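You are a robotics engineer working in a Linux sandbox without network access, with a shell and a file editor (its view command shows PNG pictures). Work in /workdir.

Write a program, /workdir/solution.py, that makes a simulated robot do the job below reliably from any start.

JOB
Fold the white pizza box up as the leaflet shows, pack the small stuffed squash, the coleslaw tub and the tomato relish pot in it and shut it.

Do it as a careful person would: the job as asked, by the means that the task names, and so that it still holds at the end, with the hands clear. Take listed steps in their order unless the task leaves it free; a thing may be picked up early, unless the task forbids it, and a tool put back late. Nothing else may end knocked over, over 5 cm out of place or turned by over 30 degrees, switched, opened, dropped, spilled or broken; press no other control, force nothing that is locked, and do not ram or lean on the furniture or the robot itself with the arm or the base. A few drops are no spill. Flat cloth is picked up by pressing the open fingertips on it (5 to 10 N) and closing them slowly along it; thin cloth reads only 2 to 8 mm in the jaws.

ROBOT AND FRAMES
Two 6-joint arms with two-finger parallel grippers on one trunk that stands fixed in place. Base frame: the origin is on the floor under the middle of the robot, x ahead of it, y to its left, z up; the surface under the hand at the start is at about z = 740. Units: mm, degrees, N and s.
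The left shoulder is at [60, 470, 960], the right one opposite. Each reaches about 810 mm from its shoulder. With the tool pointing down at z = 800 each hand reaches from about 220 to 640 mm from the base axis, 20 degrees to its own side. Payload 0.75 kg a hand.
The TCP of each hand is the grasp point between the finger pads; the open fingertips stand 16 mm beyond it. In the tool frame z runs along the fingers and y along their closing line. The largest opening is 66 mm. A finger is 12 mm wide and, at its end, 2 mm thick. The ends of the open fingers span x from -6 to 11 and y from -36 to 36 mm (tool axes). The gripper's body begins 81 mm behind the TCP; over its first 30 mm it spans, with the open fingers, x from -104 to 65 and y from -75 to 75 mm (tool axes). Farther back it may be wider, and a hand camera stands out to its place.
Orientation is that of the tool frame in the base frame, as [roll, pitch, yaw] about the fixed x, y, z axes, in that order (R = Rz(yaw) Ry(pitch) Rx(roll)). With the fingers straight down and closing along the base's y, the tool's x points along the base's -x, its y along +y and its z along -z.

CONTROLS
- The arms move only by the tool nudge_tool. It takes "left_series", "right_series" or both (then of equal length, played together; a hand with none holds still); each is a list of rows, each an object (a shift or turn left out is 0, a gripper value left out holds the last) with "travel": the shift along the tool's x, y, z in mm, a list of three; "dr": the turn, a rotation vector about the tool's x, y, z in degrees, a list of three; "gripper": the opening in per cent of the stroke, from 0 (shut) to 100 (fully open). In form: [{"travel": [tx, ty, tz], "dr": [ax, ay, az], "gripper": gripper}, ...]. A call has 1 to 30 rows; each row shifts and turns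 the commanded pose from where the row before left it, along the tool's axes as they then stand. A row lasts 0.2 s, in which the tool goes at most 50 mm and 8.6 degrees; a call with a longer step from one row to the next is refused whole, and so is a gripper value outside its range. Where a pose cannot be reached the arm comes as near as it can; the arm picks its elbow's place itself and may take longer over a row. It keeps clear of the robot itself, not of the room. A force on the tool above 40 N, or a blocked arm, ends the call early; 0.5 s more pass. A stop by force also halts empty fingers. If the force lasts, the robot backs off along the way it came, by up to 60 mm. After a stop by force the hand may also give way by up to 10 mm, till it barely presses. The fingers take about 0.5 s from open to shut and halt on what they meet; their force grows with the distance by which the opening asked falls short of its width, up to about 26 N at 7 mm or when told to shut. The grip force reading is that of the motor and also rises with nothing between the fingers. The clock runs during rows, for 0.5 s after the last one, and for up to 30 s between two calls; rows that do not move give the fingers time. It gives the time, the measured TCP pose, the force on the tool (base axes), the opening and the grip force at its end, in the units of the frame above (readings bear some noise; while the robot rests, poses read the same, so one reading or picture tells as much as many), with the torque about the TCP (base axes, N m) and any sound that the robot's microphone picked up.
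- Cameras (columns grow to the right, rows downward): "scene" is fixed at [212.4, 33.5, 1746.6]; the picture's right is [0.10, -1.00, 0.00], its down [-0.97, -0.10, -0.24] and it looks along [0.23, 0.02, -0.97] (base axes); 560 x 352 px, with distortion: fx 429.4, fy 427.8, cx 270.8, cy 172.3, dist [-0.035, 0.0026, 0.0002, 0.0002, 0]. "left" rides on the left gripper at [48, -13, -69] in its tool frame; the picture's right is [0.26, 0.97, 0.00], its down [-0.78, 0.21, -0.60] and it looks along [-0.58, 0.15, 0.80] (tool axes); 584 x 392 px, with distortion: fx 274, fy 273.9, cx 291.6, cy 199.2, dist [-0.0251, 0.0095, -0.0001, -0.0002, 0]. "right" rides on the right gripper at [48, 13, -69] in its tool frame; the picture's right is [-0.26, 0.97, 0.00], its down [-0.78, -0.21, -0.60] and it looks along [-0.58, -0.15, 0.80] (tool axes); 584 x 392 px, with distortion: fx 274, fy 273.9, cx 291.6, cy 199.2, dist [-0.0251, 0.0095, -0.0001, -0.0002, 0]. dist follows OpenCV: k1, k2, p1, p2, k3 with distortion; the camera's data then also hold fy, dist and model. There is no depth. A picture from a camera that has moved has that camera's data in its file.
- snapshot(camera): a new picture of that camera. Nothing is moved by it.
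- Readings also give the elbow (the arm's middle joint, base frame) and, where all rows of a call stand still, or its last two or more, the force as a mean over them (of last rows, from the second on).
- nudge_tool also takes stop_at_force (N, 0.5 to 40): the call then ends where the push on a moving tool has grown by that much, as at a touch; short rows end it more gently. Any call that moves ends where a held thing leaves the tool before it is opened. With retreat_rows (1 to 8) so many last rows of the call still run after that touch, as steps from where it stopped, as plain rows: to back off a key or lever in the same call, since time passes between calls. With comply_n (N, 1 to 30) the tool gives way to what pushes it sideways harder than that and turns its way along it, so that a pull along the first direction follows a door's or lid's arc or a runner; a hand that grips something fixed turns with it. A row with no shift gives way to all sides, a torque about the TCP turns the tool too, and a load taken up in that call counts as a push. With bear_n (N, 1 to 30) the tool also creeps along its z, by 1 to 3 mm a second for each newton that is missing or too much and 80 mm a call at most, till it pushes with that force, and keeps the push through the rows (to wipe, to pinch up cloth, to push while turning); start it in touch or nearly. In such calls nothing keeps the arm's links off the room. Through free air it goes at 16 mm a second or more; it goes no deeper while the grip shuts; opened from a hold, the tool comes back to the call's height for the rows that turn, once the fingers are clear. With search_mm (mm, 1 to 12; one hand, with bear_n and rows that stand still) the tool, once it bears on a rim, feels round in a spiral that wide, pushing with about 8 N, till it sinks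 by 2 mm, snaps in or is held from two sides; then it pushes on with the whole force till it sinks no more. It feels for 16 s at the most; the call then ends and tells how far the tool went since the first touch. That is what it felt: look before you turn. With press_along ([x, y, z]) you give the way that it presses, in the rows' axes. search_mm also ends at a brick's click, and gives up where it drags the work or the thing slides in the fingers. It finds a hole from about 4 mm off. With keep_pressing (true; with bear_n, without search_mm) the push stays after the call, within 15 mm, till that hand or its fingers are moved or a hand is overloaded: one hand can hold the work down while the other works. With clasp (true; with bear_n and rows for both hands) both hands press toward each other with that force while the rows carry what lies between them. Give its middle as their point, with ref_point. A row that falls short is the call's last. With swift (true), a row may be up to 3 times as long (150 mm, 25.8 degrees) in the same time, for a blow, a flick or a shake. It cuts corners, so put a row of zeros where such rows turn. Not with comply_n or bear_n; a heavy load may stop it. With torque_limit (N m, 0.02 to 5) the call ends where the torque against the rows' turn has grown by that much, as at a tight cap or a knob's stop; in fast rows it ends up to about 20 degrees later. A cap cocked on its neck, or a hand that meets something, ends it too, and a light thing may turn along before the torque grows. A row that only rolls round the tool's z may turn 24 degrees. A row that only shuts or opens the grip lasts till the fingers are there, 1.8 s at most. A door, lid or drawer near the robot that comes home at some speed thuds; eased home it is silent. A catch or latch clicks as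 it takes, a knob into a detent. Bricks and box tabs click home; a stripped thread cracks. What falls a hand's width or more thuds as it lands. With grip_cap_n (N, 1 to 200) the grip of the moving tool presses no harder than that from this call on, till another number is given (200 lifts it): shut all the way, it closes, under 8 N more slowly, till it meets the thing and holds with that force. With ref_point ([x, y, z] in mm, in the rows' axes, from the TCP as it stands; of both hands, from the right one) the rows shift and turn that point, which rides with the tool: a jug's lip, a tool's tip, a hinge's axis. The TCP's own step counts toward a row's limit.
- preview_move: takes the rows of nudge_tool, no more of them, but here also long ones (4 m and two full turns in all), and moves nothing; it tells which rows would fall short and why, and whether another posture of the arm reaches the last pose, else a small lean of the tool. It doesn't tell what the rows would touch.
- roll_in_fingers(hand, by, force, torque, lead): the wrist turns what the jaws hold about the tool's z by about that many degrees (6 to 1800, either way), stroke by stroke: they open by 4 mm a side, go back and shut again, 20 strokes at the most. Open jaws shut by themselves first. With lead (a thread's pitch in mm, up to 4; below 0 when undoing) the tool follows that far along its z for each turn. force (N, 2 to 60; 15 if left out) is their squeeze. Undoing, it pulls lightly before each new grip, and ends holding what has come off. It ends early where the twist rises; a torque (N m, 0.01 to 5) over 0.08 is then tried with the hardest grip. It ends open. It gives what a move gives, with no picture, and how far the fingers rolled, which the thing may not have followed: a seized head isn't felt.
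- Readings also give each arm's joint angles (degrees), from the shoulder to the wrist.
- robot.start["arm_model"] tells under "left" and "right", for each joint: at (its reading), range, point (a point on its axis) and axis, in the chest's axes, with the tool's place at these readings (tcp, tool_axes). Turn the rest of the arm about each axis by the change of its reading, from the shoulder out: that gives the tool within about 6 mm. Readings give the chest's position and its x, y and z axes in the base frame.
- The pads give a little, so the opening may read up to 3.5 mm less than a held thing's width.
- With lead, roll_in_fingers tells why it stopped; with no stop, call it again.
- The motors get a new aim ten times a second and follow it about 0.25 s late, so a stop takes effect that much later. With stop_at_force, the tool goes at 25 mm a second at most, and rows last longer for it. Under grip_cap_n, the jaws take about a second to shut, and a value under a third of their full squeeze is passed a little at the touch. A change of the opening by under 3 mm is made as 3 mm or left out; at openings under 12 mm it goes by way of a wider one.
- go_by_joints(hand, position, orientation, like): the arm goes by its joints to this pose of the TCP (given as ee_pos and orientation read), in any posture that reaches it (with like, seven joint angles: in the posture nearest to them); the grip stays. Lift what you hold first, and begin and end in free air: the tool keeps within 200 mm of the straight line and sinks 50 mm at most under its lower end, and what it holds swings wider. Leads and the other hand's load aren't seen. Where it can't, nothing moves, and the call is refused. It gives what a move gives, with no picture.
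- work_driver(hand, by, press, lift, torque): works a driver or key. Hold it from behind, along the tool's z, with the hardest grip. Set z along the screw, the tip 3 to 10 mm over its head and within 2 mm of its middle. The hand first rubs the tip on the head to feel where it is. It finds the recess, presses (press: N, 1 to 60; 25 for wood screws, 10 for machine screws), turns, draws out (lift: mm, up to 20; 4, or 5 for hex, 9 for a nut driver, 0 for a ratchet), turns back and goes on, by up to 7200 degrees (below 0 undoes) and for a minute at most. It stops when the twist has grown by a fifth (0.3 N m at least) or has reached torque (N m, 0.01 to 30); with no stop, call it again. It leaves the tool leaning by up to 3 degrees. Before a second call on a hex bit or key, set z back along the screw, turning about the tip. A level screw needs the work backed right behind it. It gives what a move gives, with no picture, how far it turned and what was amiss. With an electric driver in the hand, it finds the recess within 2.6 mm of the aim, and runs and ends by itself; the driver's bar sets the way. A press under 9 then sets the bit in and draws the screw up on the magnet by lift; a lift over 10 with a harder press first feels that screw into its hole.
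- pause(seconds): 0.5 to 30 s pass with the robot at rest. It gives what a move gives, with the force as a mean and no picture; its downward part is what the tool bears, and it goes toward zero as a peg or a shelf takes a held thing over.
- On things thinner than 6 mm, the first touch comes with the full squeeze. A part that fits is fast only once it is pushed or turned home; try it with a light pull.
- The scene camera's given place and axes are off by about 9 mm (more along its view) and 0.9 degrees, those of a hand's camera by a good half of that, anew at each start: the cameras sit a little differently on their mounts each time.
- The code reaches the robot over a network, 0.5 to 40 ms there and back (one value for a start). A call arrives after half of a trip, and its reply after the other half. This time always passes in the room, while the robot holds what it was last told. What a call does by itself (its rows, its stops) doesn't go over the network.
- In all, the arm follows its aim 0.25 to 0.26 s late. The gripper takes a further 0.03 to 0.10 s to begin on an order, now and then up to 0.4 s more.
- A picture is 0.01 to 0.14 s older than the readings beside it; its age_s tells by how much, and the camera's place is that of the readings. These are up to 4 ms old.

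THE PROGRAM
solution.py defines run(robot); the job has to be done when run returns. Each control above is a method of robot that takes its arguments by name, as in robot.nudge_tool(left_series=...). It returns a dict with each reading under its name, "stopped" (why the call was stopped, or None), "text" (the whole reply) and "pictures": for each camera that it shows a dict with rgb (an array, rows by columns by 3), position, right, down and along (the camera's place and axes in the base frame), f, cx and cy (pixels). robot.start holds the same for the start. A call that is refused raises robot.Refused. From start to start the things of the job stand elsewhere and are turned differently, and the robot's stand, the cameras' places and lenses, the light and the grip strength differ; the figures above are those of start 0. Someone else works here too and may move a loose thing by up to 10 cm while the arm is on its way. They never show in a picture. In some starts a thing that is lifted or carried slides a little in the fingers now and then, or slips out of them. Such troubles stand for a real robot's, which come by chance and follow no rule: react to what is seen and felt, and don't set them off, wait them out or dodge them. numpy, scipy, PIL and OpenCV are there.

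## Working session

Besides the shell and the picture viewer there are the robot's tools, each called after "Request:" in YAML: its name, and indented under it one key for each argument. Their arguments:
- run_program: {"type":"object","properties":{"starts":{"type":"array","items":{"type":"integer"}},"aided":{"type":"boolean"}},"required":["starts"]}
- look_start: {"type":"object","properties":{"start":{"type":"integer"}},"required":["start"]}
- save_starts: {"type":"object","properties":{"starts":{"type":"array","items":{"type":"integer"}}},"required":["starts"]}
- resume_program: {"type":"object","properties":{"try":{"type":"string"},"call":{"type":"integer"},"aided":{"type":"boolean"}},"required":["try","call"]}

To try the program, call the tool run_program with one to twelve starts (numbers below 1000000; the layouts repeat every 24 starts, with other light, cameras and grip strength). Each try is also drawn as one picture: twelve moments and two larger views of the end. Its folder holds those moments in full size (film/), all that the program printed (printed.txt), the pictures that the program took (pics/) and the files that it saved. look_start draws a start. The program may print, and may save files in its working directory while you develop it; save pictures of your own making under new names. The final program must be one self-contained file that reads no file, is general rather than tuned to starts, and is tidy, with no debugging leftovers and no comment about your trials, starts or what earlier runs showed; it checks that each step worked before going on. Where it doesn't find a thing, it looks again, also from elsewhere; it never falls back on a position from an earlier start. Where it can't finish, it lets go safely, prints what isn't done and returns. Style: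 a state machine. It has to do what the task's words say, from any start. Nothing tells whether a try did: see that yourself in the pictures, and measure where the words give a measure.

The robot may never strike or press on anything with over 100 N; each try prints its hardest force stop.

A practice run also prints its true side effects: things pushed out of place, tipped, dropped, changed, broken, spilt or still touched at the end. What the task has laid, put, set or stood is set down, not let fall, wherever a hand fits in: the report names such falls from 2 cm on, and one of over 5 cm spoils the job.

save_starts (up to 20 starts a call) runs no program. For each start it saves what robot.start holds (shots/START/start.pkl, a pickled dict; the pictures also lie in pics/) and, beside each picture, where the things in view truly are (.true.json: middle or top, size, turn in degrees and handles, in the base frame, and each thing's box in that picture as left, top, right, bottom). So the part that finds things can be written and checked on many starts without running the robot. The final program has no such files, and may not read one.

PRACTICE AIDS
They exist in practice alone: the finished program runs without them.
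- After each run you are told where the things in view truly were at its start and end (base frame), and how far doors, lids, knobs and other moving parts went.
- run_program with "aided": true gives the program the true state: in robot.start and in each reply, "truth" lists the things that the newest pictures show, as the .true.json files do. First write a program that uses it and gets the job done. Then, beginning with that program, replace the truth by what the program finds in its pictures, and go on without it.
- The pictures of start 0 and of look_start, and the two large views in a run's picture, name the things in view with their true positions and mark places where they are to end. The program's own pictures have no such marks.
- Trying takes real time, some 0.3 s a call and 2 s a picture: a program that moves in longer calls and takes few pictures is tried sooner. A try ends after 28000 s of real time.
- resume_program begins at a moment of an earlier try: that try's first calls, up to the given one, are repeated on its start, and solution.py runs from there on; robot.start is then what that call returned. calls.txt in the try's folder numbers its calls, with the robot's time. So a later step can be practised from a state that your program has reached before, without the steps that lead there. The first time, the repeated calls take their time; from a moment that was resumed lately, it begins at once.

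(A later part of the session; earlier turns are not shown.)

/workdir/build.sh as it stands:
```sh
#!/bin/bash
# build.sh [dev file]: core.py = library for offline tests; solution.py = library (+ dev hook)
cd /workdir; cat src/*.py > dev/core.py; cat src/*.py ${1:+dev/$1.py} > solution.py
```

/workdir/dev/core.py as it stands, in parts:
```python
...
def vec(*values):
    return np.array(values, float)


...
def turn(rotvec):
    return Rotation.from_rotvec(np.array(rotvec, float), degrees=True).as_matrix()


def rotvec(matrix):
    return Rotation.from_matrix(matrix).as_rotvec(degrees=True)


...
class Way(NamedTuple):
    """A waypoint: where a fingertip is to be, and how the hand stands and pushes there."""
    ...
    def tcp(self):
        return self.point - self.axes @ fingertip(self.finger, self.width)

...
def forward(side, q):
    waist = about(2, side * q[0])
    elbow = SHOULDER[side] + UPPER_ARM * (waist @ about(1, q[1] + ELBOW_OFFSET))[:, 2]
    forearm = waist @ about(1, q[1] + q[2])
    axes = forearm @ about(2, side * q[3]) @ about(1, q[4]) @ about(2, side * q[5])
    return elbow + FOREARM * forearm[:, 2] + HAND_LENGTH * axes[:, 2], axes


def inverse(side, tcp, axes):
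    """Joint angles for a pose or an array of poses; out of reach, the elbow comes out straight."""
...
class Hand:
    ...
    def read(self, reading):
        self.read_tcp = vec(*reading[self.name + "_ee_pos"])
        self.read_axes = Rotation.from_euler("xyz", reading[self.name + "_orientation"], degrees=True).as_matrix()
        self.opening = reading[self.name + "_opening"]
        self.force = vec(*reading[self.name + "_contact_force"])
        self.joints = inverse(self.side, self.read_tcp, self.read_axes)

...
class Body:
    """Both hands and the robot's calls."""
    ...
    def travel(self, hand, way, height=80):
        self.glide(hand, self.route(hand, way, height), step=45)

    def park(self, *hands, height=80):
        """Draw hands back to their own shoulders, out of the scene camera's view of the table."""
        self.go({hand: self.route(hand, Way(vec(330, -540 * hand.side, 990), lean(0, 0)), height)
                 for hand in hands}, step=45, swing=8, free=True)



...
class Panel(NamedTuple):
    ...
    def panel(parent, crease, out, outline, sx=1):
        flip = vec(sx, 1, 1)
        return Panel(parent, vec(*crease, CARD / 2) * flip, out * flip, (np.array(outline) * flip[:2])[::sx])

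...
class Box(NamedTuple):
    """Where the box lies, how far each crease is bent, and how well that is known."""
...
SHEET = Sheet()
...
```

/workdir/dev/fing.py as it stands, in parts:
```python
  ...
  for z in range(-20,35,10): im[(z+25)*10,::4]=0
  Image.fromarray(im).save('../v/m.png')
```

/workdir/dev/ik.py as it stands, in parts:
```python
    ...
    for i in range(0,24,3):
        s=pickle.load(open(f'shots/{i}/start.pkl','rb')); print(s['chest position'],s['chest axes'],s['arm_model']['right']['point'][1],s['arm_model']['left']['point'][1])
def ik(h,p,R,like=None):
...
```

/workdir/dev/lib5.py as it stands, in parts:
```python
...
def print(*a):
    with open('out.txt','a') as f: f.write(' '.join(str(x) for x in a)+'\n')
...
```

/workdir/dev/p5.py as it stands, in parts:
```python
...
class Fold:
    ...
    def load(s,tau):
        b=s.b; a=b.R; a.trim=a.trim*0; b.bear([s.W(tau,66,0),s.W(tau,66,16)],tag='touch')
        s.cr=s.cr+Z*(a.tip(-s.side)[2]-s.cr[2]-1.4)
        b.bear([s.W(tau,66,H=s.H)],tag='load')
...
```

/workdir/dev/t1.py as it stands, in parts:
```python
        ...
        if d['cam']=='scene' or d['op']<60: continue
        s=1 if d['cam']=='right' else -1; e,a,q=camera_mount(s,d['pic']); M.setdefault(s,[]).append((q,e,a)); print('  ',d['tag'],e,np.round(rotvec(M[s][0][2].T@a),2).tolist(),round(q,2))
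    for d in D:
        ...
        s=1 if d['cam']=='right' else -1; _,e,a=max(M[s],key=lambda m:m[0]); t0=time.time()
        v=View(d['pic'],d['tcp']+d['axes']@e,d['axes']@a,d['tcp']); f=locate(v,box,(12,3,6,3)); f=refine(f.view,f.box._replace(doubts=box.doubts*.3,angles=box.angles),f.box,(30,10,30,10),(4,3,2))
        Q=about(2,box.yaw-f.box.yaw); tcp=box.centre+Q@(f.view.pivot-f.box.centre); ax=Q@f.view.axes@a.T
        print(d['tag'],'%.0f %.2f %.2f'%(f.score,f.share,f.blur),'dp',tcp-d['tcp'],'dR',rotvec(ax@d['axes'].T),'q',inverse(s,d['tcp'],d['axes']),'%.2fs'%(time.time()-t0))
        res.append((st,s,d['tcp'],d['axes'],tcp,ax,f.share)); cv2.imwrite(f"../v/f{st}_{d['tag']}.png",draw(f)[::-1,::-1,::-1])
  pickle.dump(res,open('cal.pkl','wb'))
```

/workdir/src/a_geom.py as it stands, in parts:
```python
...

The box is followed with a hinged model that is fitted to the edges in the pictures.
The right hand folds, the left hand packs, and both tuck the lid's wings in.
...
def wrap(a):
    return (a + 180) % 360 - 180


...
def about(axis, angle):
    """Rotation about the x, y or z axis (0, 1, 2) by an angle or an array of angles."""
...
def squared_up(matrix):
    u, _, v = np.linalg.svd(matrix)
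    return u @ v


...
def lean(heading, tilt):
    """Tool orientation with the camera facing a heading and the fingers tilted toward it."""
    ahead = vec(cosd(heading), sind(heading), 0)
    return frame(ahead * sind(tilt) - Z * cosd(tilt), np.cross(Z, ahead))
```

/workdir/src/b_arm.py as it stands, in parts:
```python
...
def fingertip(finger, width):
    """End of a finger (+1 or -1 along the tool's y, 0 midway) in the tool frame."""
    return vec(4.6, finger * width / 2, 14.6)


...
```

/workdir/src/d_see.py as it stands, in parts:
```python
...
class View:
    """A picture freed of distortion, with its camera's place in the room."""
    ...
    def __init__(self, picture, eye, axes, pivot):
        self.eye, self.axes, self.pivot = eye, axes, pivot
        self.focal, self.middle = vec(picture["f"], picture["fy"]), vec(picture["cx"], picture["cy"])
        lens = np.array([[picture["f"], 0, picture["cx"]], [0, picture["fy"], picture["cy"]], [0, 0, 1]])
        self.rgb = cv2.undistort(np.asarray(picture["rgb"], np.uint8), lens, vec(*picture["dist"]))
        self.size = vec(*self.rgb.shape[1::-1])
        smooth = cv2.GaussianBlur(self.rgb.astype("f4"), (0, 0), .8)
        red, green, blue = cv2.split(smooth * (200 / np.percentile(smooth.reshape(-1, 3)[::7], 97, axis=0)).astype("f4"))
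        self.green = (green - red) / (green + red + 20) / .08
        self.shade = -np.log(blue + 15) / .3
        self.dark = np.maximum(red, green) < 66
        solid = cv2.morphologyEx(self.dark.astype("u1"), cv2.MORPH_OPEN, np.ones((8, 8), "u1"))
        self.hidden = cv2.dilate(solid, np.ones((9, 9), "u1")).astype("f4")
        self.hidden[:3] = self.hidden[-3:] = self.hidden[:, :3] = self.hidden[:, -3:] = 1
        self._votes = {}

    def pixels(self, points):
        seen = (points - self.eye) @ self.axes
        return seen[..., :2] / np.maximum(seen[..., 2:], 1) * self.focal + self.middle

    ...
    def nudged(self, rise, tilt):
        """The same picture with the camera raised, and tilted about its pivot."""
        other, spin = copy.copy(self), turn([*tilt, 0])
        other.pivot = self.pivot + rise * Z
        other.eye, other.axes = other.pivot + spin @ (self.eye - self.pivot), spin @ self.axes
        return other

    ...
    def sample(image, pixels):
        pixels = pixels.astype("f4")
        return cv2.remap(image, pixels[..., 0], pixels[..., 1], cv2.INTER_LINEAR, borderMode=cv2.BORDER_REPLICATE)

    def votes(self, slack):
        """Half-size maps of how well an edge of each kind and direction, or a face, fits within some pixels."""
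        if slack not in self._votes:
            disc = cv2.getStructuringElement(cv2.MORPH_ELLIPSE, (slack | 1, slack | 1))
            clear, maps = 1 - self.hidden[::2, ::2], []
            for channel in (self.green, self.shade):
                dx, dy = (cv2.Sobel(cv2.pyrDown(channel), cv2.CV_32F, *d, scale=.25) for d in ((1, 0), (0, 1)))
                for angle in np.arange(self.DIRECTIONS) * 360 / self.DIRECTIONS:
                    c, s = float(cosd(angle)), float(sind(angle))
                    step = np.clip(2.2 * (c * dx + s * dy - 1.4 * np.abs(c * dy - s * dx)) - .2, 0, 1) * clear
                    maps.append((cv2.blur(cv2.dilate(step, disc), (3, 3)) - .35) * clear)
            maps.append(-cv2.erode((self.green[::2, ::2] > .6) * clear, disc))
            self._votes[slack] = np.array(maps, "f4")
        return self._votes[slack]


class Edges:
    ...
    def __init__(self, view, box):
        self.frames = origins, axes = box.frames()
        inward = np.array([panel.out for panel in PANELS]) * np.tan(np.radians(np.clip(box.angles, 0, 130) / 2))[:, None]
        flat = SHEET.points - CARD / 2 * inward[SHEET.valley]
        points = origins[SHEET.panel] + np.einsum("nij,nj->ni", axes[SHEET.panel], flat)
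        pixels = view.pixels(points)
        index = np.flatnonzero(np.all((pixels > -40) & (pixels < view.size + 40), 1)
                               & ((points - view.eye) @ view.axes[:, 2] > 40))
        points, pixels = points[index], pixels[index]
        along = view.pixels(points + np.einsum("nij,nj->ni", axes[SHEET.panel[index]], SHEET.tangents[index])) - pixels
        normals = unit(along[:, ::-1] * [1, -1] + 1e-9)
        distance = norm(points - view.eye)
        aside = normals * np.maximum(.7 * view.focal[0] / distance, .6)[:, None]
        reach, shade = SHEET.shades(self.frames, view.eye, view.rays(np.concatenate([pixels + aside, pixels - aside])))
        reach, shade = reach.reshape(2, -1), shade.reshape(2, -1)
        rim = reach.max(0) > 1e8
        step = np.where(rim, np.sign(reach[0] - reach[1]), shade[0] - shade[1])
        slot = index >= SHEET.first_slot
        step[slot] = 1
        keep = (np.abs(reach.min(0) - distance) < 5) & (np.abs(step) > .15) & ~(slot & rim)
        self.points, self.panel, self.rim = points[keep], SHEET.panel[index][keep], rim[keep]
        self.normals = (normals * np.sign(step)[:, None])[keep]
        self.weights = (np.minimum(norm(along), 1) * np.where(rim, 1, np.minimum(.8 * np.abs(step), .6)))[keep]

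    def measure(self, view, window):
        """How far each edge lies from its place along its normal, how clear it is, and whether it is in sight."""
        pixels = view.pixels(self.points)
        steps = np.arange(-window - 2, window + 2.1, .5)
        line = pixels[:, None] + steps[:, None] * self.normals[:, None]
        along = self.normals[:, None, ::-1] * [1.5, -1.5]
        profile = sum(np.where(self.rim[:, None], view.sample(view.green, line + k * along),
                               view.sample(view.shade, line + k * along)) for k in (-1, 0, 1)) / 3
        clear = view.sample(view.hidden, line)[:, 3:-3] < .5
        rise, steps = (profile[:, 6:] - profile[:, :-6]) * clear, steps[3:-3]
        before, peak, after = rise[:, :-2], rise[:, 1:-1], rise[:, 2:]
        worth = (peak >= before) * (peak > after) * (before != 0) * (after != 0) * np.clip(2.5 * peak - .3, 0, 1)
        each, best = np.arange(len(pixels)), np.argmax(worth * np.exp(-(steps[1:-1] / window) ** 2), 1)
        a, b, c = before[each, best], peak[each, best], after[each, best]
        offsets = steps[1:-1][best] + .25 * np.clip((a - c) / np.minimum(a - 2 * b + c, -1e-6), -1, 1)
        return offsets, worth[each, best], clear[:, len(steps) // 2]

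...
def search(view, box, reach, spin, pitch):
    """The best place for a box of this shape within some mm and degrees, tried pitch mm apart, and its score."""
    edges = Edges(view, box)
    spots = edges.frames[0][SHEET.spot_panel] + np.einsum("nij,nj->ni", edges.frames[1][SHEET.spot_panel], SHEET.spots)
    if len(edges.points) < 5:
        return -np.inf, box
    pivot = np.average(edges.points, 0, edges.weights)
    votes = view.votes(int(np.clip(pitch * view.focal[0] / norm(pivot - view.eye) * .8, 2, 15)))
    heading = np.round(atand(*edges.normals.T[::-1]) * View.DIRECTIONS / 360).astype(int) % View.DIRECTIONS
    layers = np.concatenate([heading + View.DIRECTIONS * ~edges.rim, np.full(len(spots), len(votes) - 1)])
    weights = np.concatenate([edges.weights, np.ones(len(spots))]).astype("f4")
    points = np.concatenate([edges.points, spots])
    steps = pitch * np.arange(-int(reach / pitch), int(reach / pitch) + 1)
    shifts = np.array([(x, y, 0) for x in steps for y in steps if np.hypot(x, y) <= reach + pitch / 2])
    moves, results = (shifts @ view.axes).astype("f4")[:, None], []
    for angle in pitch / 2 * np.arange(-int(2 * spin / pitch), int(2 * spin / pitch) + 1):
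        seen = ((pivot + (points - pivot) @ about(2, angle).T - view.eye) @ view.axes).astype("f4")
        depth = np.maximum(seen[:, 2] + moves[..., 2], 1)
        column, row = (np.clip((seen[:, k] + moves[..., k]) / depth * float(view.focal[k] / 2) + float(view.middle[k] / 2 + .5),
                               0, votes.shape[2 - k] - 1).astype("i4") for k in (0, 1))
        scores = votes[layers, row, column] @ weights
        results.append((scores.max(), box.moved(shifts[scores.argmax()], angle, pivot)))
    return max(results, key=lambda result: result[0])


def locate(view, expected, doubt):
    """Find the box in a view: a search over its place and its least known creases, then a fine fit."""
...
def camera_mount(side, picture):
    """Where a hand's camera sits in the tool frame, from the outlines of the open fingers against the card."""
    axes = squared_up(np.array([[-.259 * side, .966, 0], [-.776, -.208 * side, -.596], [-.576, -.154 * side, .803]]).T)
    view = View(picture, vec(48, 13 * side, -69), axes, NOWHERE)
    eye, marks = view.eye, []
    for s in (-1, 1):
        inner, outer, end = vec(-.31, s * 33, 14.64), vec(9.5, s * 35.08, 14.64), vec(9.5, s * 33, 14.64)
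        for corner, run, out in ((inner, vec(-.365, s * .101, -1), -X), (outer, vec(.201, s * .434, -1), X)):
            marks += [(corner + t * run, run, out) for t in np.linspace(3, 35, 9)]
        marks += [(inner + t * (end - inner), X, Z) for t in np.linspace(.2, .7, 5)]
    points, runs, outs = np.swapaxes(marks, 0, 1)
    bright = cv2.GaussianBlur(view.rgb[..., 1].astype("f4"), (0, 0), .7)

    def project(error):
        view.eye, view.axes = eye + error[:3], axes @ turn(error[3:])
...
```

View /workdir/v/m.png

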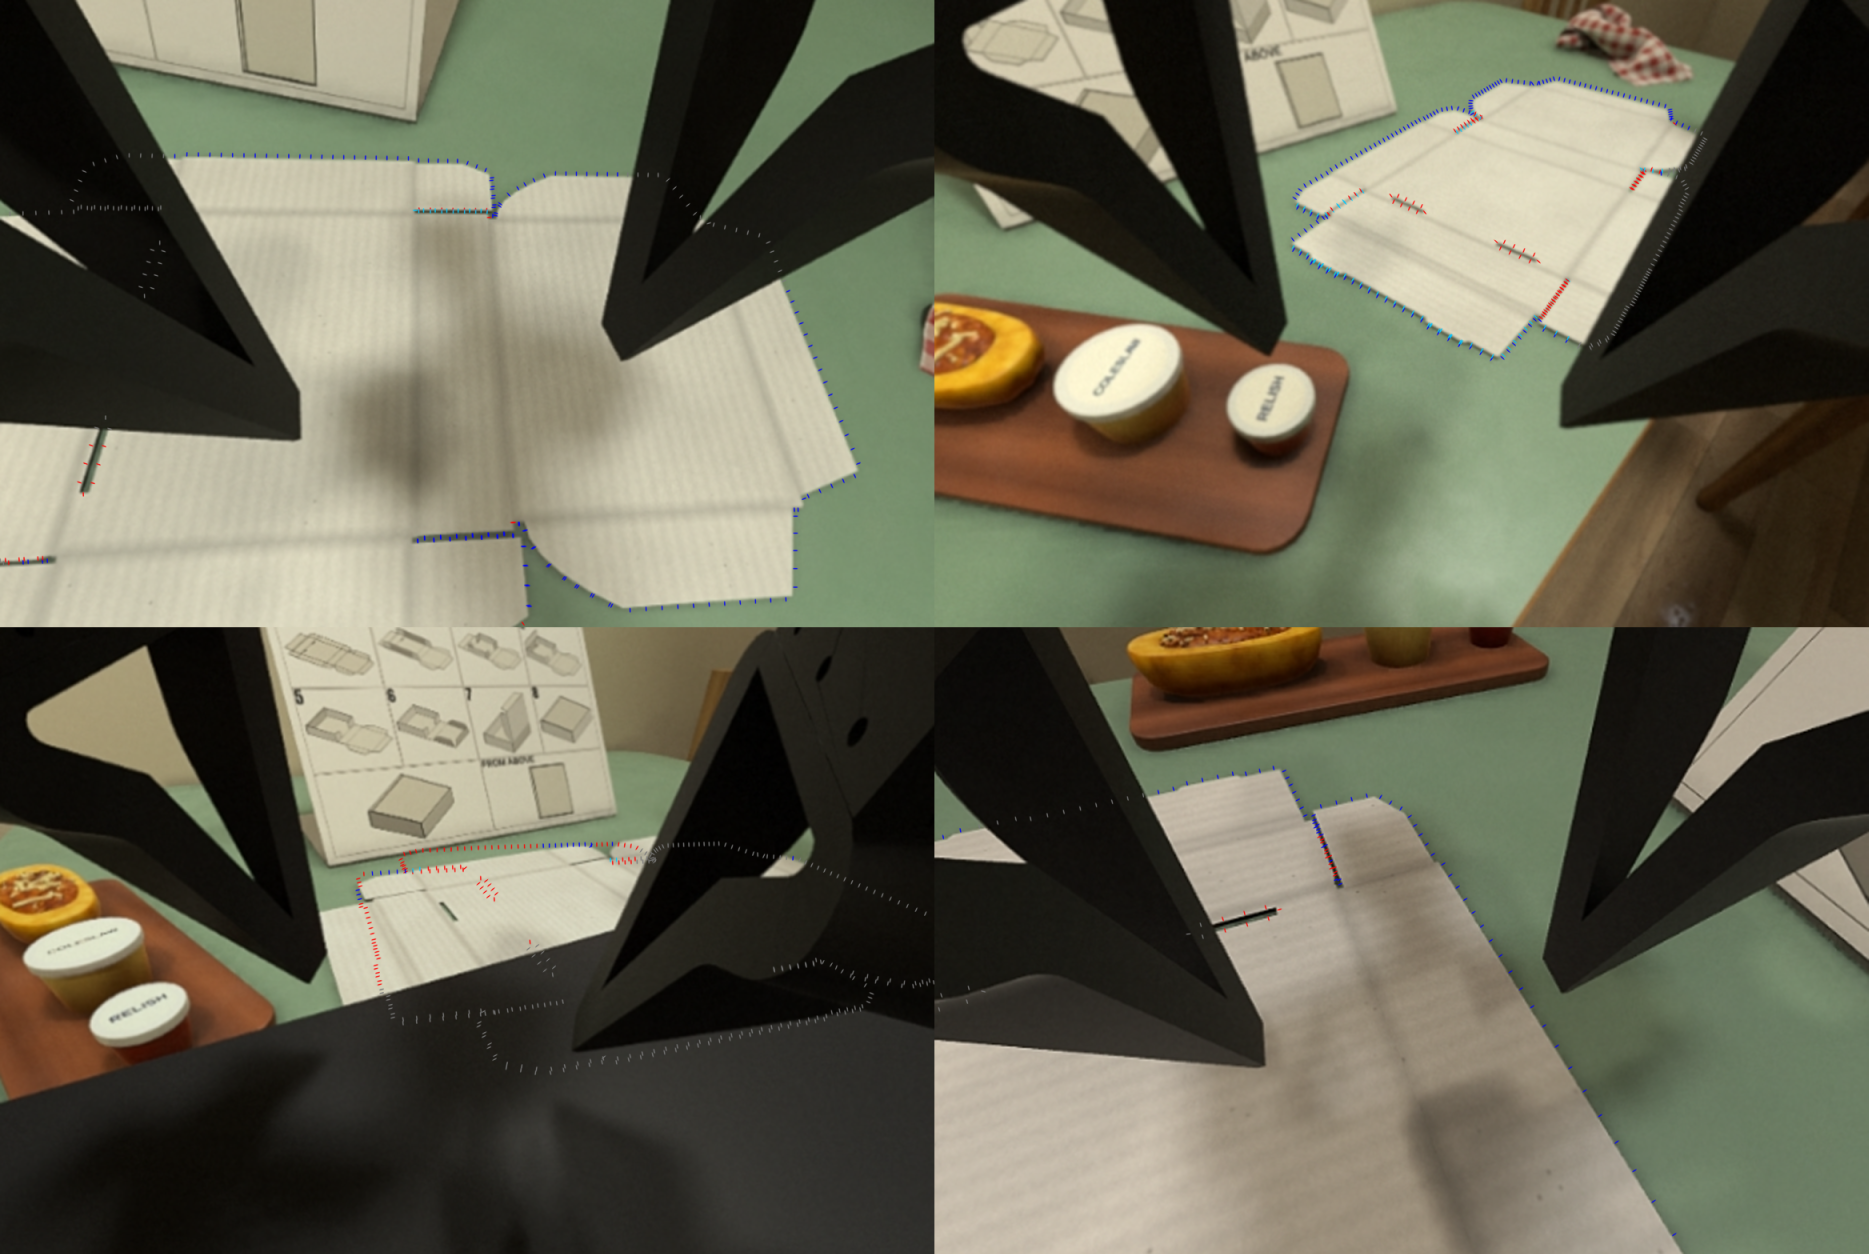

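```bash
cd /workdir; python3 - <<'E'
import re
p='src/d_see.py'; s=open(p).read()
s=s.replace('''        self.shade = -np.log(blue + 15) / .3
''','''        shade = -np.log(blue + 15) / .3
        self.channels = shade, self.green, np.maximum(self.green, -.3) + .6 * shade
''')
s=s.replace("for channel in (self.green, self.shade):","for channel in self.channels:")
s=s.replace("step[slot] = 1","step[slot] = -1")
s=s.replace('''        self.points, self.panel, self.rim = points[keep], SHEET.panel[index][keep], rim[keep]
''','''        bright = np.where(step > 0, shade[1], shade[0]) < .1
        self.points, self.panel, self.channel = points[keep], SHEET.panel[index][keep], (rim * (1 + bright))[keep]
''')
s=s.replace('''        profile = sum(np.where(self.rim[:, None], view.sample(view.green, line + k * along),
                               view.sample(view.shade, line + k * along)) for k in (-1, 0, 1)) / 3
''','''        profile = np.choose(self.channel[:, None], [sum(view.sample(channel, line + k * along) for k in (-1, 0, 1)) / 3
                                                    for channel in view.channels])
''')
s=s.replace("View.DIRECTIONS * ~edges.rim","View.DIRECTIONS * edges.channel")
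open(p,'w').write(s)
p='dev/t1.py'; s=open(p).read()
s=s.replace("e.rim)","e.channel)").replace("f=locate(v,box,(12,3,6,3));","f=max((locate(v.nudged(0,(a,b)),box,(12,3,6,3)) for a in(-4,0,4) for b in(-4,0,4)),key=lambda f:f.score);").replace("print('  ',d['tag'],e,","0 and print('  ',d['tag'],e,").replace("tcp,ax,f.share))","tcp,ax,f.share,f.blur,d['tag']))")
s=s.replace("        print(d['tag'],'%.0f","        0 and print(d['tag'],'%.0f")
open(p,'w').write(s)
E
./build.sh; cd dev; python3 t1.py; cat > t2.py <<'E'
from core import *
import pickle
np.set_printoptions(precision=1,suppress=True,linewidth=200)
res=pickle.load(open('cal.pkl','rb'))
for st in (0,7,18,22):
  for s in (1,-1):
    D=[r for r in res if r[0]==st and r[1]==s and r[7]<2.5]
    def f(x): return np.concatenate([np.r_[r[4]-r[2]-x[:3]-r[3]@x[6:9],3*rotvec(r[5]@(turn(x[3:6])@r[3]@turn(x[9:12])).T)] for r in D]+[x[6:9]*.2,x[9:]*2])
    o=least_squares(f,np.zeros(12),loss='soft_l1'); print(st,s,o.x.reshape(4,3).round(1).tolist())
    if s==1:
      for r,e in zip(D,o.fun[:-6].reshape(-1,6)): print('    ',r[8],'%.2f %.1f'%r[6:8],e[:3],e[3:]/3,r[2].round())
E
python3 t2.py
```

```text
0 (array([437., -16., 740.]), -5.0)
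7 (array([320., -24., 740.]), -1.0)
18 (array([ 511., -321.,  740.]), 9.0)
22 (array([ 311., -292.,  740.]), -2.0)
0 1 [[1.4, -2.7, 0.7], [-2.5, -0.4, 0.4], [-1.7, -0.9, 3.8], [-0.0, 0.1, 2.3]]
     r0 0.88 0.7 [ 0.  -0.2  1.2] [ 0.  -0.  -0.3] [ 419. -172.  927.]
     r1 0.96 0.7 [ 0.8  0.  -0.2] [-0.2 -0.   0. ] [ 364. -108.  925.]
     r2 0.94 1.0 [-1.2  0.1  0.4] [-0.2  0.2 -0.2] [ 463. -146.  903.]
     r3 0.96 1.0 [ 0.5 -0.2 -0.3] [-0.  -0.1  0. ] [ 392. -106.  902.]
     r4 0.96 1.0 [ 0.8 -0.4  0.3] [ 0.2 -0.5  0.1] [326. -20. 825.]
     r8 0.98 0.8 [-4.6  1.  -4. ] [0.2 0.3 0.6] [450.  65. 843.]
0 -1 [[-0.7, 2.7, -1.7], [0.7, 1.3, -1.7], [-3.9, 0.6, 2.1], [-0.2, -0.5, 0.1]]
7 1 [[-3.8, 3.7, -5.5], [2.2, -0.5, -5.2], [-1.4, 0.1, -3.2], [0.3, 0.1, 1.3]]
     r0 0.90 1.0 [ 0.3  0.1 -1.7] [ 0.5 -0.2  0.3] [ 316. -183.  926.]
     r1 0.94 0.9 [-0.8  0.8 -0.7] [-0.3 -0.1 -0.2] [ 257. -122.  926.]
     r2 0.88 1.2 [ 0.6  1.5 -0.4] [-0.1  0.   0.2] [ 354. -152.  905.]
     r3 0.96 1.5 [-0.4 -0.1 -0.2] [ 0.3 -0.1  0.1] [ 283. -116.  904.]
     r5 0.96 1.4 [-1.4 -1.1  3.5] [-0.3  0.  -0.1] [426. -39. 812.]
     r8 0.98 0.9 [ 4.  -0.9  4.7] [-0.   2.2 -0.3] [326.  57. 847.]
7 -1 [[1.9, 0.5, -2.0], [0.7, -1.2, -1.3], [-3.0, -1.6, 0.8], [0.5, 0.0, -0.1]]
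18 1 [[-0.2, -0.9, -1.5], [-1.3, 0.1, 1.3], [-1.3, -0.9, 0.7], [-0.2, 0.1, -0.2]]
     r0 0.91 0.7 [0.7 0.4 0. ] [ 0.1  0.3 -0.1] [ 538. -477.  922.]
     r1 0.94 0.7 [1.2 0.2 0.1] [ 0.1  0.2 -0. ] [ 464. -428.  922.]
     r2 0.94 1.0 [-0.3  1.   0. ] [-0.1  0.1 -0.3] [ 568. -440.  905.]
     r3 0.94 0.9 [ 1.7  0.  -0.4] [0.1 0.2 0.1] [ 488. -419.  903.]
     r4 0.96 1.0 [-0.  -0.5  0.3] [ 0.2 -0.1  0.2] [ 406. -354.  827.]
     r5 0.97 1.3 [-1.2 -1.6  2.7] [-0.5 -0.1 -0.4] [ 620. -322.  820.]
     r7 0.97 0.7 [-0.2 -0.6 -0.2] [ 0.  -0.5  0.1] [ 499. -226.  824.]
     r8 0.97 0.9 [-2.7  0.5 -1.6] [-0.1 -0.1  0.2] [ 505. -241.  840.]
18 -1 [[1.3, 6.2, -1.7], [1.4, 1.8, -0.5], [-6.1, -0.8, 2.5], [-0.4, -0.7, 0.1]]
22 1 [[-0.9, -3.0, -0.8], [1.6, 1.9, -3.0], [-1.4, 0.7, 1.1], [-0.1, 0.1, -1.2]]
     r0 0.88 0.8 [-0.9  3.3 -2.4] [ 0.7 -0.   0.1] [ 306. -456.  926.]
     r1 0.84 0.8 [-0.3  3.2  0.1] [0.2 0.  0.3] [ 243. -389.  926.]
     r2 0.97 1.4 [-0.1  4.9  0.5] [0.2 0.2 0.2] [ 345. -420.  903.]
     r3 0.95 1.4 [-1.7  1.1 -1.1] [ 0.  -0.2  0.2] [ 272. -384.  906.]
     r5 0.97 1.4 [-0.5 -2.3  2.7] [-0.3  0.4 -0.2] [ 411. -309.  816.]
     r6 0.98 1.6 [  7.6 -11.4  -1.9] [-1.2 -0.9 -0.7] [ 302. -308.  843.]
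     r7 0.98 0.7 [ 0.4 -5.   0.2] [-1.1  0.  -0.2] [ 317. -194.  820.]
     r8 0.98 0.9 [ 6.  -1.1  3.4] [ 0.2  0.  -0. ] [ 319. -211.  842.]
22 -1 [[3.0, -4.0, -7.0], [2.3, -6.4, -4.6], [-4.1, -4.6, 0.2], [0.4, -0.2, -0.1]]
```

```bash
cd /workdir/dev; cat > t2.py <<'E'
from core import *
import pickle
np.set_printoptions(precision=1,suppress=True,linewidth=200)
res=[r for r in pickle.load(open('cal.pkl','rb')) if r[7]<2.5]
def pred(r,x):
    s=r[1]; q=inverse(s,r[2],r[3]); p,R=forward(s,q+x[12:18]+x[18:24]*q/90)
    return p+x[:3]+R@x[6:9]+np.cross(np.radians(x[24:27]),p-vec(400,-150,800)),turn(x[3:6])@R@turn(x[9:12])
for name,sig in dict(const=[9,9,3,.5,0,0,0],joint=[20,0,3,.5,3,0,0],both=[20,4,3,.5,2,0,0],gain=[20,4,3,.5,2,1,0],lin=[9,9,3,.5,0,0,2],all=[20,4,3,.5,2,1,2]).items():
  S=np.repeat(sig,[3,3,3,3,6,6,3])+1e-6; E=[]
  for st in (0,7,18,22):
    D=[r for r in res if r[0]==st and r[1]==1]
    def e(r,x): p,R=pred(r,x); return np.r_[r[4]-p,3*rotvec(r[5]@R.T)]
    def fit(D): return least_squares(lambda u:np.concatenate([e(r,u*S) for r in D]+[u*.7]),np.zeros(27))
    o=fit(D); E+=[e(r,fit(D[:i]+D[i+1:]).x*S) for i,r in enumerate(D)]
    print('   ',st,np.round(np.sqrt(np.mean(o.fun[:-27]**2)),2),(o.x*S)[S>1e-3])
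  print(name,np.sqrt(np.mean(np.square(E),0))/[1,1,1,3,3,3])
E
python3 t2.py
```

```text
    0 1.17 [ 0.9 -2.2 -1.4 -2.5 -0.4  0.  -1.1 -1.3  2.   0.   0.2  1.9]
    7 1.46 [-3.5  3.3 -3.1  2.3 -0.3 -4.  -2.   0.5 -1.6  0.3  0.2  2.7]
    18 0.89 [-0.3 -0.9 -1.6 -1.3  0.   1.3 -1.1 -0.9  0.5 -0.2  0.1 -0.2]
    22 2.66 [ 0.1 -3.9  3.4  1.5  1.9 -3.5 -1.3  0.3  5.3 -0.   0.2 -1.7]
const [2.9 3.9 2.  0.5 0.7 0.4]
    0 0.24 [ 4.6  3.4 -3.8 -1.6 -0.3 -0.  -0.   0.1  0.1  0.6 -0.3  0.5 -2.1  1.4  3. ]
    7 0.78 [-7.5 -2.6 -5.9 -1.7  0.2 -0.4 -0.1 -0.   0.2 -0.3 -0.3 -0.2  1.  -1.7  5.7]
    18 0.64 [ 2.3 -1.8 -3.2 -1.4 -0.2 -0.6 -0.2  0.1 -0.   0.6 -0.2  0.2 -1.3  0.3 -0.3]
    22 0.57 [ 8.1 -2.5  0.7 -1.5 -0.   1.9 -0.4 -0.2 -0.  -0.7 -0.6  1.   2.6  1.  -0.5]
joint [1.2 1.6 1.  0.3 0.2 0.3]
    0 0.21 [ 4.6  2.1 -4.8 -0.2  0.1 -0.4 -1.6 -0.4 -0.  -0.   0.1  0.2  0.6 -0.4  0.3 -2.   1.4  2.6]
    7 0.72 [-10.5  -6.3 -11.1  -0.6   0.7  -1.   -2.2   0.1  -0.9  -0.   -0.    0.3  -0.2  -0.3  -1.2   0.8  -1.5   4.8]
    18 0.64 [ 2.4 -2.1 -3.1 -0.2 -0.1  0.  -1.4 -0.3 -0.6 -0.2  0.1 -0.   0.6 -0.2  0.2 -1.2  0.4 -0.3]
    22 0.55 [ 9.  -2.   2.   0.2 -0.2 -0.1 -1.5  0.1  2.  -0.4 -0.1 -0.  -0.6 -0.5  1.1  2.5  1.  -0.4]
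both [1.4 1.6 1.2 0.2 0.2 0.2]
    0 0.19 [ 3.6  2.  -3.8 -0.3  0.1 -0.4 -1.6 -0.4  0.3 -0.   0.1  0.2  0.7 -0.1  0.2 -2.   1.5  2.5 -0.2 -0.1 -0.1  0.3 -0.1 -0. ]
    7 0.45 [-6.9 -1.3 -0.7  0.5 -0.1 -0.8 -1.7 -0.2  1.   0.   0.   0.3  0.2  0.5  1.4  0.9 -1.7  4.9 -0.7 -1.6 -1.4  0.3 -0.2 -0. ]
    18 0.4 [ 0.4 -1.4  4.1 -0.1 -0.4  0.4 -1.2 -0.3  0.5 -0.3  0.1 -0.   0.6  1.3  0.1 -1.2 -0.3 -0.1 -0.7 -1.3 -0.3 -0.3  0.4 -0.1]
    22 0.49 [ 9.7 -1.6  1.7  0.1 -0.4  0.  -1.3  0.   1.5 -0.5 -0.1 -0.  -0.8 -0.5  2.   2.6  0.9 -0.4  0.3 -0.3 -0.5  0.   0.1  0. ]
gain [1.2 1.3 1.  0.2 0.3 0.1]
    0 0.96 [ 0.5 -3.9  1.8 -2.5 -0.4  0.  -1.7 -1.   4.3  0.   0.2  1.9 -0.8  0.6  0.5]
    7 1.16 [-4.5  4.7 -7.1  2.3 -0.3 -4.  -1.5 -0.3 -4.4  0.3  0.2  2.7  1.4 -0.  -1. ]
    18 0.82 [-1.7 -2.4 -2.6 -1.3  0.   1.3 -1.5 -0.5  0.9 -0.2  0.1 -0.2 -0.2 -0.3  0.5]
    22 2.5 [ 3.7 -5.3  2.8  1.5  1.9 -3.5 -1.  -0.   4.8 -0.   0.2 -1.7 -0.5 -0.9 -0.7]
lin [3.1 3.8 2.1 0.5 0.7 0.4]
    0 0.19 [ 2.2  3.7 -3.7 -0.3  0.1 -0.1 -1.6 -0.4  0.3 -0.   0.1  0.2  0.4 -0.1  0.2 -2.   1.5  2.5 -0.2 -0.1 -0.1  0.3 -0.1 -0.   0.  -0.   0.3]
    7 0.45 [-6.2 -1.9 -0.1  0.4 -0.2 -0.8 -1.7 -0.1  1.   0.   0.   0.3  0.2  0.5  1.3  1.  -1.6  4.9 -0.7 -1.6 -1.4  0.3 -0.2 -0.  -0.  -0.3  0.1]
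    18 0.35 [ 0.1 -0.4  4.4 -0.1 -0.5  0.7 -1.3 -0.3  1.2 -0.3  0.1 -0.   0.4  1.4  0.6 -1.2 -0.2 -0.1 -0.4 -1.6 -0.6 -0.3  0.2 -0.1 -0.3 -0.2  0.2]
    22 0.43 [ 9.5 -2.8  1.5  0.1 -0.3  0.1 -1.4  0.2  1.7 -0.5 -0.1 -0.  -0.7 -0.4  2.1  2.6  1.  -0.4  0.3 -0.6 -0.7  0.1 -0.1  0.  -0.3 -0.5  0.1]
all [1.1 1.4 1.  0.2 0.3 0.1]
```

```bash
cd /workdir; python3 - <<'E'
p='src/d_see.py'; s=open(p).read()
s=s.replace("vec(-.31, s * 33, 14.64), vec(9.5, s * 35.08, 14.64), vec(9.5, s * 33, 14.64)","vec(-1.8, s * 33, 14.6), vec(8, s * 35.1, 14.6), vec(8, s * 33, 14.6)")
open(p,'w').write(s)
p='src/b_arm.py'; s=open(p).read()
s=s.replace("vec(4.6, finger","vec(3.1, finger")
open(p,'w').write(s)
E
./build.sh; cd dev; cat > t3.py <<'E'
from t1 import *
import json
ims=[]
for st in range(24):
    s=pickle.load(open(f'../shots/{st}/start.pkl','rb')); b=json.load(open(f'../shots/{st}/pics/000_scene.true.json'))['things'][0]; p=s['pictures']['scene']; t0=time.time()
    v=View(p,vec(*p['position']),squared_up(np.array([p['right'],p['down'],p['along']]).T),vec(420,-150,740))
    f=locate(v,Box(vec(420,-150,740),0),(110,24,10,1))
    print(st,'%.0f %.2f %.1f'%(f.score,f.share,f.blur),f.box.centre[:2]-b['centre'][:2],round(wrap(f.box.yaw-b['yaw']+180),1),v.eye,'%.1fs'%(time.time()-t0))
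    v=f.view; xs,ys=np.meshgrid(np.arange(900,100,-4.),np.arange(500,-900,-4.),indexing='ij'); off=f.box.centre[:2]-b['centre'][:2]
    px=v.pixels(np.stack([xs+off[0],ys+off[1],0*xs+740],-1)).astype('f4'); im=cv2.remap(v.rgb,px[...,0],px[...,1],1)
    for x in range(200,900,100): im[(900-x)//4,::5]=(255,0,0) if x==400 else 0
    for y in range(-800,500,100): im[::5,(500-y)//4]=(255,0,0) if y==0 else 0
    cv2.putText(im,str(st),(5,20),0,.7,(255,0,0),2); ims.append(im)
cv2.imwrite('../v/m.png',np.vstack([np.hstack(ims[i:i+4]) for i in range(0,24,4)])[...,::-1])
E
python3 t3.py
```

```text
0 161 0.83 0.5 [ 16.2 -11.6] 0.5 [ 212.4   33.5 1746.6] 1.1s
1 114 0.80 1.4 [ -7.4 -14.5] -0.3 [ 107.9  259.5 1930.1] 1.1s
2 106 0.75 0.8 [15.  17.6] 0.1 [ 184.1  -75.1 1755.9] 1.1s
3 84 0.79 0.9 [-5.8  4.7] -0.1 [ 177.5   25.5 1805.5] 1.0s
4 156 0.84 0.6 [-1.8 -0.2] -0.0 [ 108.8 -132.2 1738.4] 1.1s
5 87 0.69 1.1 [2.2 2.8] 0.5 [-103.5 -298.4 2120.7] 1.0s
6 120 0.88 1.2 [2.7 3.5] 1.0 [ 177.  -785.5 1527.6] 0.9s
7 62 0.60 1.0 [-26.6  25.6] -0.3 [  54.9   54.8 2088.6] 1.0s
8 86 0.62 0.7 [11.3 -2.8] -0.1 [  50.  -268.5 1757.7] 1.1s
9 70 0.67 1.2 [-1.7 19.5] -0.8 [ 151.7   55.4 1738.2] 1.0s
10 141 0.79 0.6 [23.2 10. ] 0.0 [ 171.3 -174.6 1767. ] 1.0s
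11 145 0.78 0.4 [-10.4  -4.8] -0.8 [ 281.4  -10.1 1748. ] 1.1s
12 80 0.71 1.1 [12.  12.2] 0.3 [  81.9  -86.9 2068.6] 1.0s
13 157 0.80 0.5 [-12.4   1.9] 0.4 [ 181.8 -122.7 1797.5] 1.0s
14 61 0.82 4.6 [-13.4 -13.7] 0.6 [ -266.7 -1060.5  2156.8] 0.9s
15 142 0.80 0.5 [ 0.  -8.3] 0.8 [ 283.5  -19.2 1818.2] 1.0s
16 151 0.78 0.5 [-1.5 -2.1] -0.3 [ 168.2  -49.5 1803.6] 1.0s
17 145 0.81 0.5 [-3.7  4.3] 0.4 [ 179.4    7.4 1786.4] 1.0s
18 113 0.83 1.0 [-13.9  11.8] -0.7 [ 296.5   58.  1773. ] 1.5s
19 156 0.80 0.6 [13.7 -1.6] 0.5 [ 142.3 -226.7 1754.4] 1.0s
20 76 0.73 1.0 [ 4.4 -0.9] 0.8 [ 242.   119.8 1789.2] 1.2s
21 138 0.77 0.6 [7.5 0.7] -0.5 [ 162.    31.6 1732.4] 1.0s
22 90 0.84 1.7 [16.   6.4] -1.4 [ 162.  -973.9 1391.8] 0.9s
23 121 0.78 0.8 [-11.6  -5. ] 0.4 [ 245.8 -244.3 1801.5] 1.0s
```

View /workdir/v/m.png

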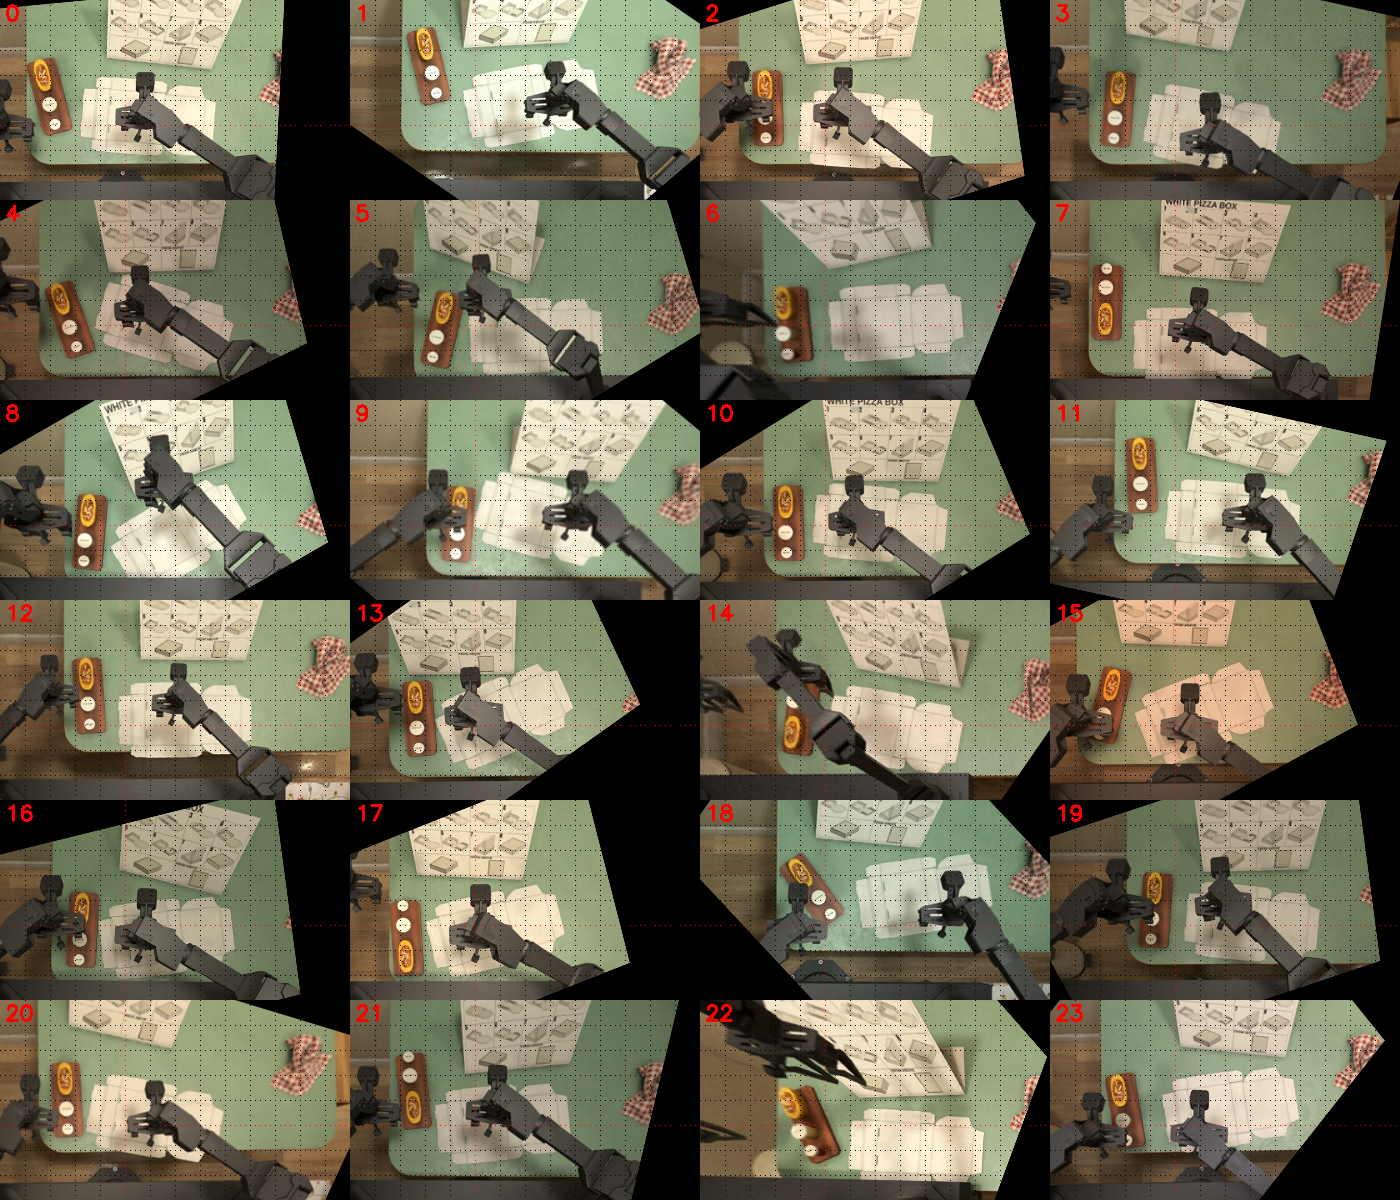

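```bash
cd /workdir; cat > dev/g2.py <<'E'

def run(robot):
    b=Body(robot); R=b.right; out=open('out.txt','w')
    b.park(R,b.left)
    b.travel(R,Way(vec(430,-250,900),lean(0,0)))
    def probe(y,z,ax,w=66):
        p0,a0=R.aim.sent; way=Way(vec(400,y,740+z),ax,w); p=way.tcp()
        rows=[{'travel':(a0.T@(p-p0)).tolist(),'dr':rotvec(a0.T@ax).tolist(),'gripper':w/.66}]+[{'travel':(ax.T@vec(-9,0,0)).tolist()}]*29
        return robot.preview_move(right_series=rows)['text']
    for hd in (0,90,-90,150):
        print(hd,probe(-250,3,lean(hd,0)),file=out)
E
./build.sh g2
```

```text
(no output)
```

Request:
run_program:
  starts: [12]
  aided: true

```text
start 12: the program ran to its end; ended at 6 s after 6 calls; force stops 0; side effects: none; picture: runs/084_start12/film.png
truly, at the start (base frame, mm): white pizza box middle [422.0, -164.0, 741.0], turned -180.0 degrees; small stuffed squash middle [593.0, 152.0, 768.0], turned -86.0 degrees; white pizza box inside top [422.0, -165.0, 743.0], turned -180.0 degrees; coleslaw tub middle [473.0, 145.0, 769.0], turned -86.0 degrees; tomato relish pot middle [396.0, 140.0, 765.0], turned -86.0 degrees; cherry cheese board middle [518.0, 147.0, 745.0], turned -86.0 degrees; white pizza box right side middle [296.0, -164.0, 741.0], turned to -0.0 degrees (shut 90.0, open 0.0); white pizza box back wall middle [422.0, -275.0, 741.0], turned to -0.0 degrees (shut 90.0, open 0.0); white pizza box front wall middle [422.0, -53.0, 741.0], turned to -0.0 degrees (shut 90.0, open 0.0); white pizza box right back ear middle [296.0, -275.0, 741.0], turned to 0.0 degrees (shut 90.0, open 0.0); white pizza box right front ear middle [296.0, -52.0, 741.0], turned to -0.0 degrees (shut 90.0, open 0.0); white pizza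 box wall top middle [421.0, -25.0, 741.0], turned to -0.0 degrees (shut 90.0, open 0.0); white pizza box left side middle [548.0, -163.0, 741.0], turned to 0.0 degrees (shut 90.0, open 0.0); white pizza box inner wall middle [421.0, 3.0, 741.0], turned to -0.0 degrees (shut 90.0, open 0.0); white pizza box left back ear middle [548.0, -274.0, 741.0], turned to 0.0 degrees (shut 90.0, open 0.0); white pizza box left front ear middle [548.0, -51.0, 741.0], turned to -0.0 degrees (shut 90.0, open 0.0)
truly, at the end (base frame, mm): white pizza box middle [422.0, -164.0, 741.0], turned -180.0 degrees; small stuffed squash middle [593.0, 152.0, 768.0], turned -86.0 degrees; white pizza box inside top [422.0, -165.0, 743.0], turned -180.0 degrees; coleslaw tub middle [473.0, 145.0, 769.0], turned -86.0 degrees; tomato relish pot middle [396.0, 140.0, 765.0], turned -86.0 degrees; white pizza box back wall middle [422.0, -275.0, 741.0], turned to -0.0 degrees (shut 90.0, open 0.0); white pizza box left back ear middle [548.0, -274.0, 741.0], turned to 0.0 degrees (shut 90.0, open 0.0); white pizza box right back ear middle [296.0, -275.0, 741.0], turned to 0.0 degrees (shut 90.0, open 0.0); white pizza box lid middle [422.0, -381.0, 741.0], turned to 0.0 degrees (shut 90.0, open 0.0); white pizza box left side middle [548.0, -163.0, 741.0], turned to 0.0 degrees (shut 90.0, open 0.0); white pizza box right side middle [296.0, -164.0, 741.0], turned to -0.0 degrees (shut 90.0, open 0.0); white pizza box left lid wing middle [538.0, -384.0, 741.0], turned to 0.0 degrees (shut 90.0, open 0.0); white pizza box right lid wing middle [306.0, -385.0, 741.0], turned to 0.0 degrees (shut 90.0, open 0.0); white pizza box front wall middle [422.0, -53.0, 741.0], turned to -0.0 degrees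 (shut 90.0, open 0.0); white pizza box wall top middle [421.0, -25.0, 741.0], turned to -0.0 degrees (shut 90.0, open 0.0); white pizza box left front ear middle [548.0, -51.0, 741.0], turned to -0.0 degrees (shut 90.0, open 0.0)
truly, parts that move: white pizza box right side turns from 90 (shut) to 0 (open) degrees: -0 at the start, -0 to -0 on the way, -0 at the end; white pizza box back wall turns from 90 (shut) to 0 (open) degrees: -0 at the start, -0 to -0 on the way, -0 at the end; white pizza box front wall turns from 90 (shut) to 0 (open) degrees: -0 at the start, -0 to -0 on the way, -0 at the end; white pizza box right back ear turns from 90 (shut) to 0 (open) degrees: 0 at the start, 0 to 0 on the way, 0 at the end; white pizza box right front ear turns from 90 (shut) to 0 (open) degrees: -0 at the start, -0 to -0 on the way, -0 at the end; white pizza box wall top turns from 90 (shut) to 0 (open) degrees: -0 at the start, -0 to -0 on the way, -0 at the end; white pizza box left side turns from 90 (shut) to 0 (open) degrees: 0 at the start, 0 to 0 on the way, 0 at the end; white pizza box inner wall turns from 90 (shut) to 0 (open) degrees: -0 at the start, -0 to -0 on the way, -0 at the end
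```

```bash
cd /workdir; cat $(ls -d runs/* | tail -1)/out.txt | cut -c1-600 | head -60
```

```text
0 right hand would fall short: row 21, 22, 23, 24, 25, 26, 27, 28, 29, 30 (row 21: the arm would meet the robot's body; short by 9.0 mm and 0.0 degrees; no clear posture reaches the last pose from here)
90 right hand would fall short: row 19, 20, 21, 22, 23, 24, 25, 26, 27, 28, 29, 30 (row 19: the arm would meet the robot's body; short by 11.0 mm and 0.0 degrees; no clear posture reaches the last pose from here)
-90 right hand would fall short: row 19, 20, 21, 22, 23, 24, 25, 26, 27, 28, 29, 30 (row 19: the arm would meet the robot's body; short by 11.0 mm and 0.0 degrees; no clear posture reaches the last pose from here)
150 right hand would fall short: row 21, 22, 23, 24, 25, 26, 27, 28, 29, 30 (row 21: the arm would meet the robot's body; short by 10.0 mm and 0.0 degrees; no clear posture reaches the last pose from here)
```

```bash
cd /workdir; cat > dev/g2.py <<'E'

import re,pickle
def run(robot):
    b=Body(robot); R=b.right; out=[]
    b.park(R,b.left)
    b.travel(R,Way(vec(430,-250,900),lean(0,0)))
    def probe(y,z,ax,x0):
        p0,a0=R.aim.sent; way=Way(vec(x0,y,740+z),ax); p=way.tcp()
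        rows=[{'travel':(a0.T@(p-p0)).tolist(),'dr':rotvec(a0.T@ax).tolist()}]+[{'travel':(ax.T@vec(-9,0,0)).tolist()}]*29
        t=robot.preview_move(right_series=rows)['text']; m=re.search(r'\(row (\d+): (.*?); short by ([\d.]+) mm',t)
        out.append((y,z,ax,None if not m else (x0-9*(int(m[1])-1),float(m[3]),m[2],int(m[1]))))
    for y,z,hd,ty,tx in [(y,3,hd,ty,0) for y in(-250,-470) for hd in(0,45,90,135,-90) for ty in(-20,-10,0,10,20,35)]+[(-250,z,hd,ty,0) for z in (30,60,100,140) for hd in(0,90) for ty in (0,25)]+[(y,3,hd,0,tx) for y in(-100,-250,-400) for hd in(0,90) for tx in(-45,-25,25,45)]+[(y,3,hd,0,0) for y in(0,-100,-350,-600) for hd in(0,90)]:
        probe(y,z,about(0,tx)@about(1,-ty)@lean(hd,0),440); out[-1]+=((hd,ty,tx),)
    pickle.dump(out,open('probe.pkl','wb'))
E
./build.sh g2
```

```text
(no output)
```

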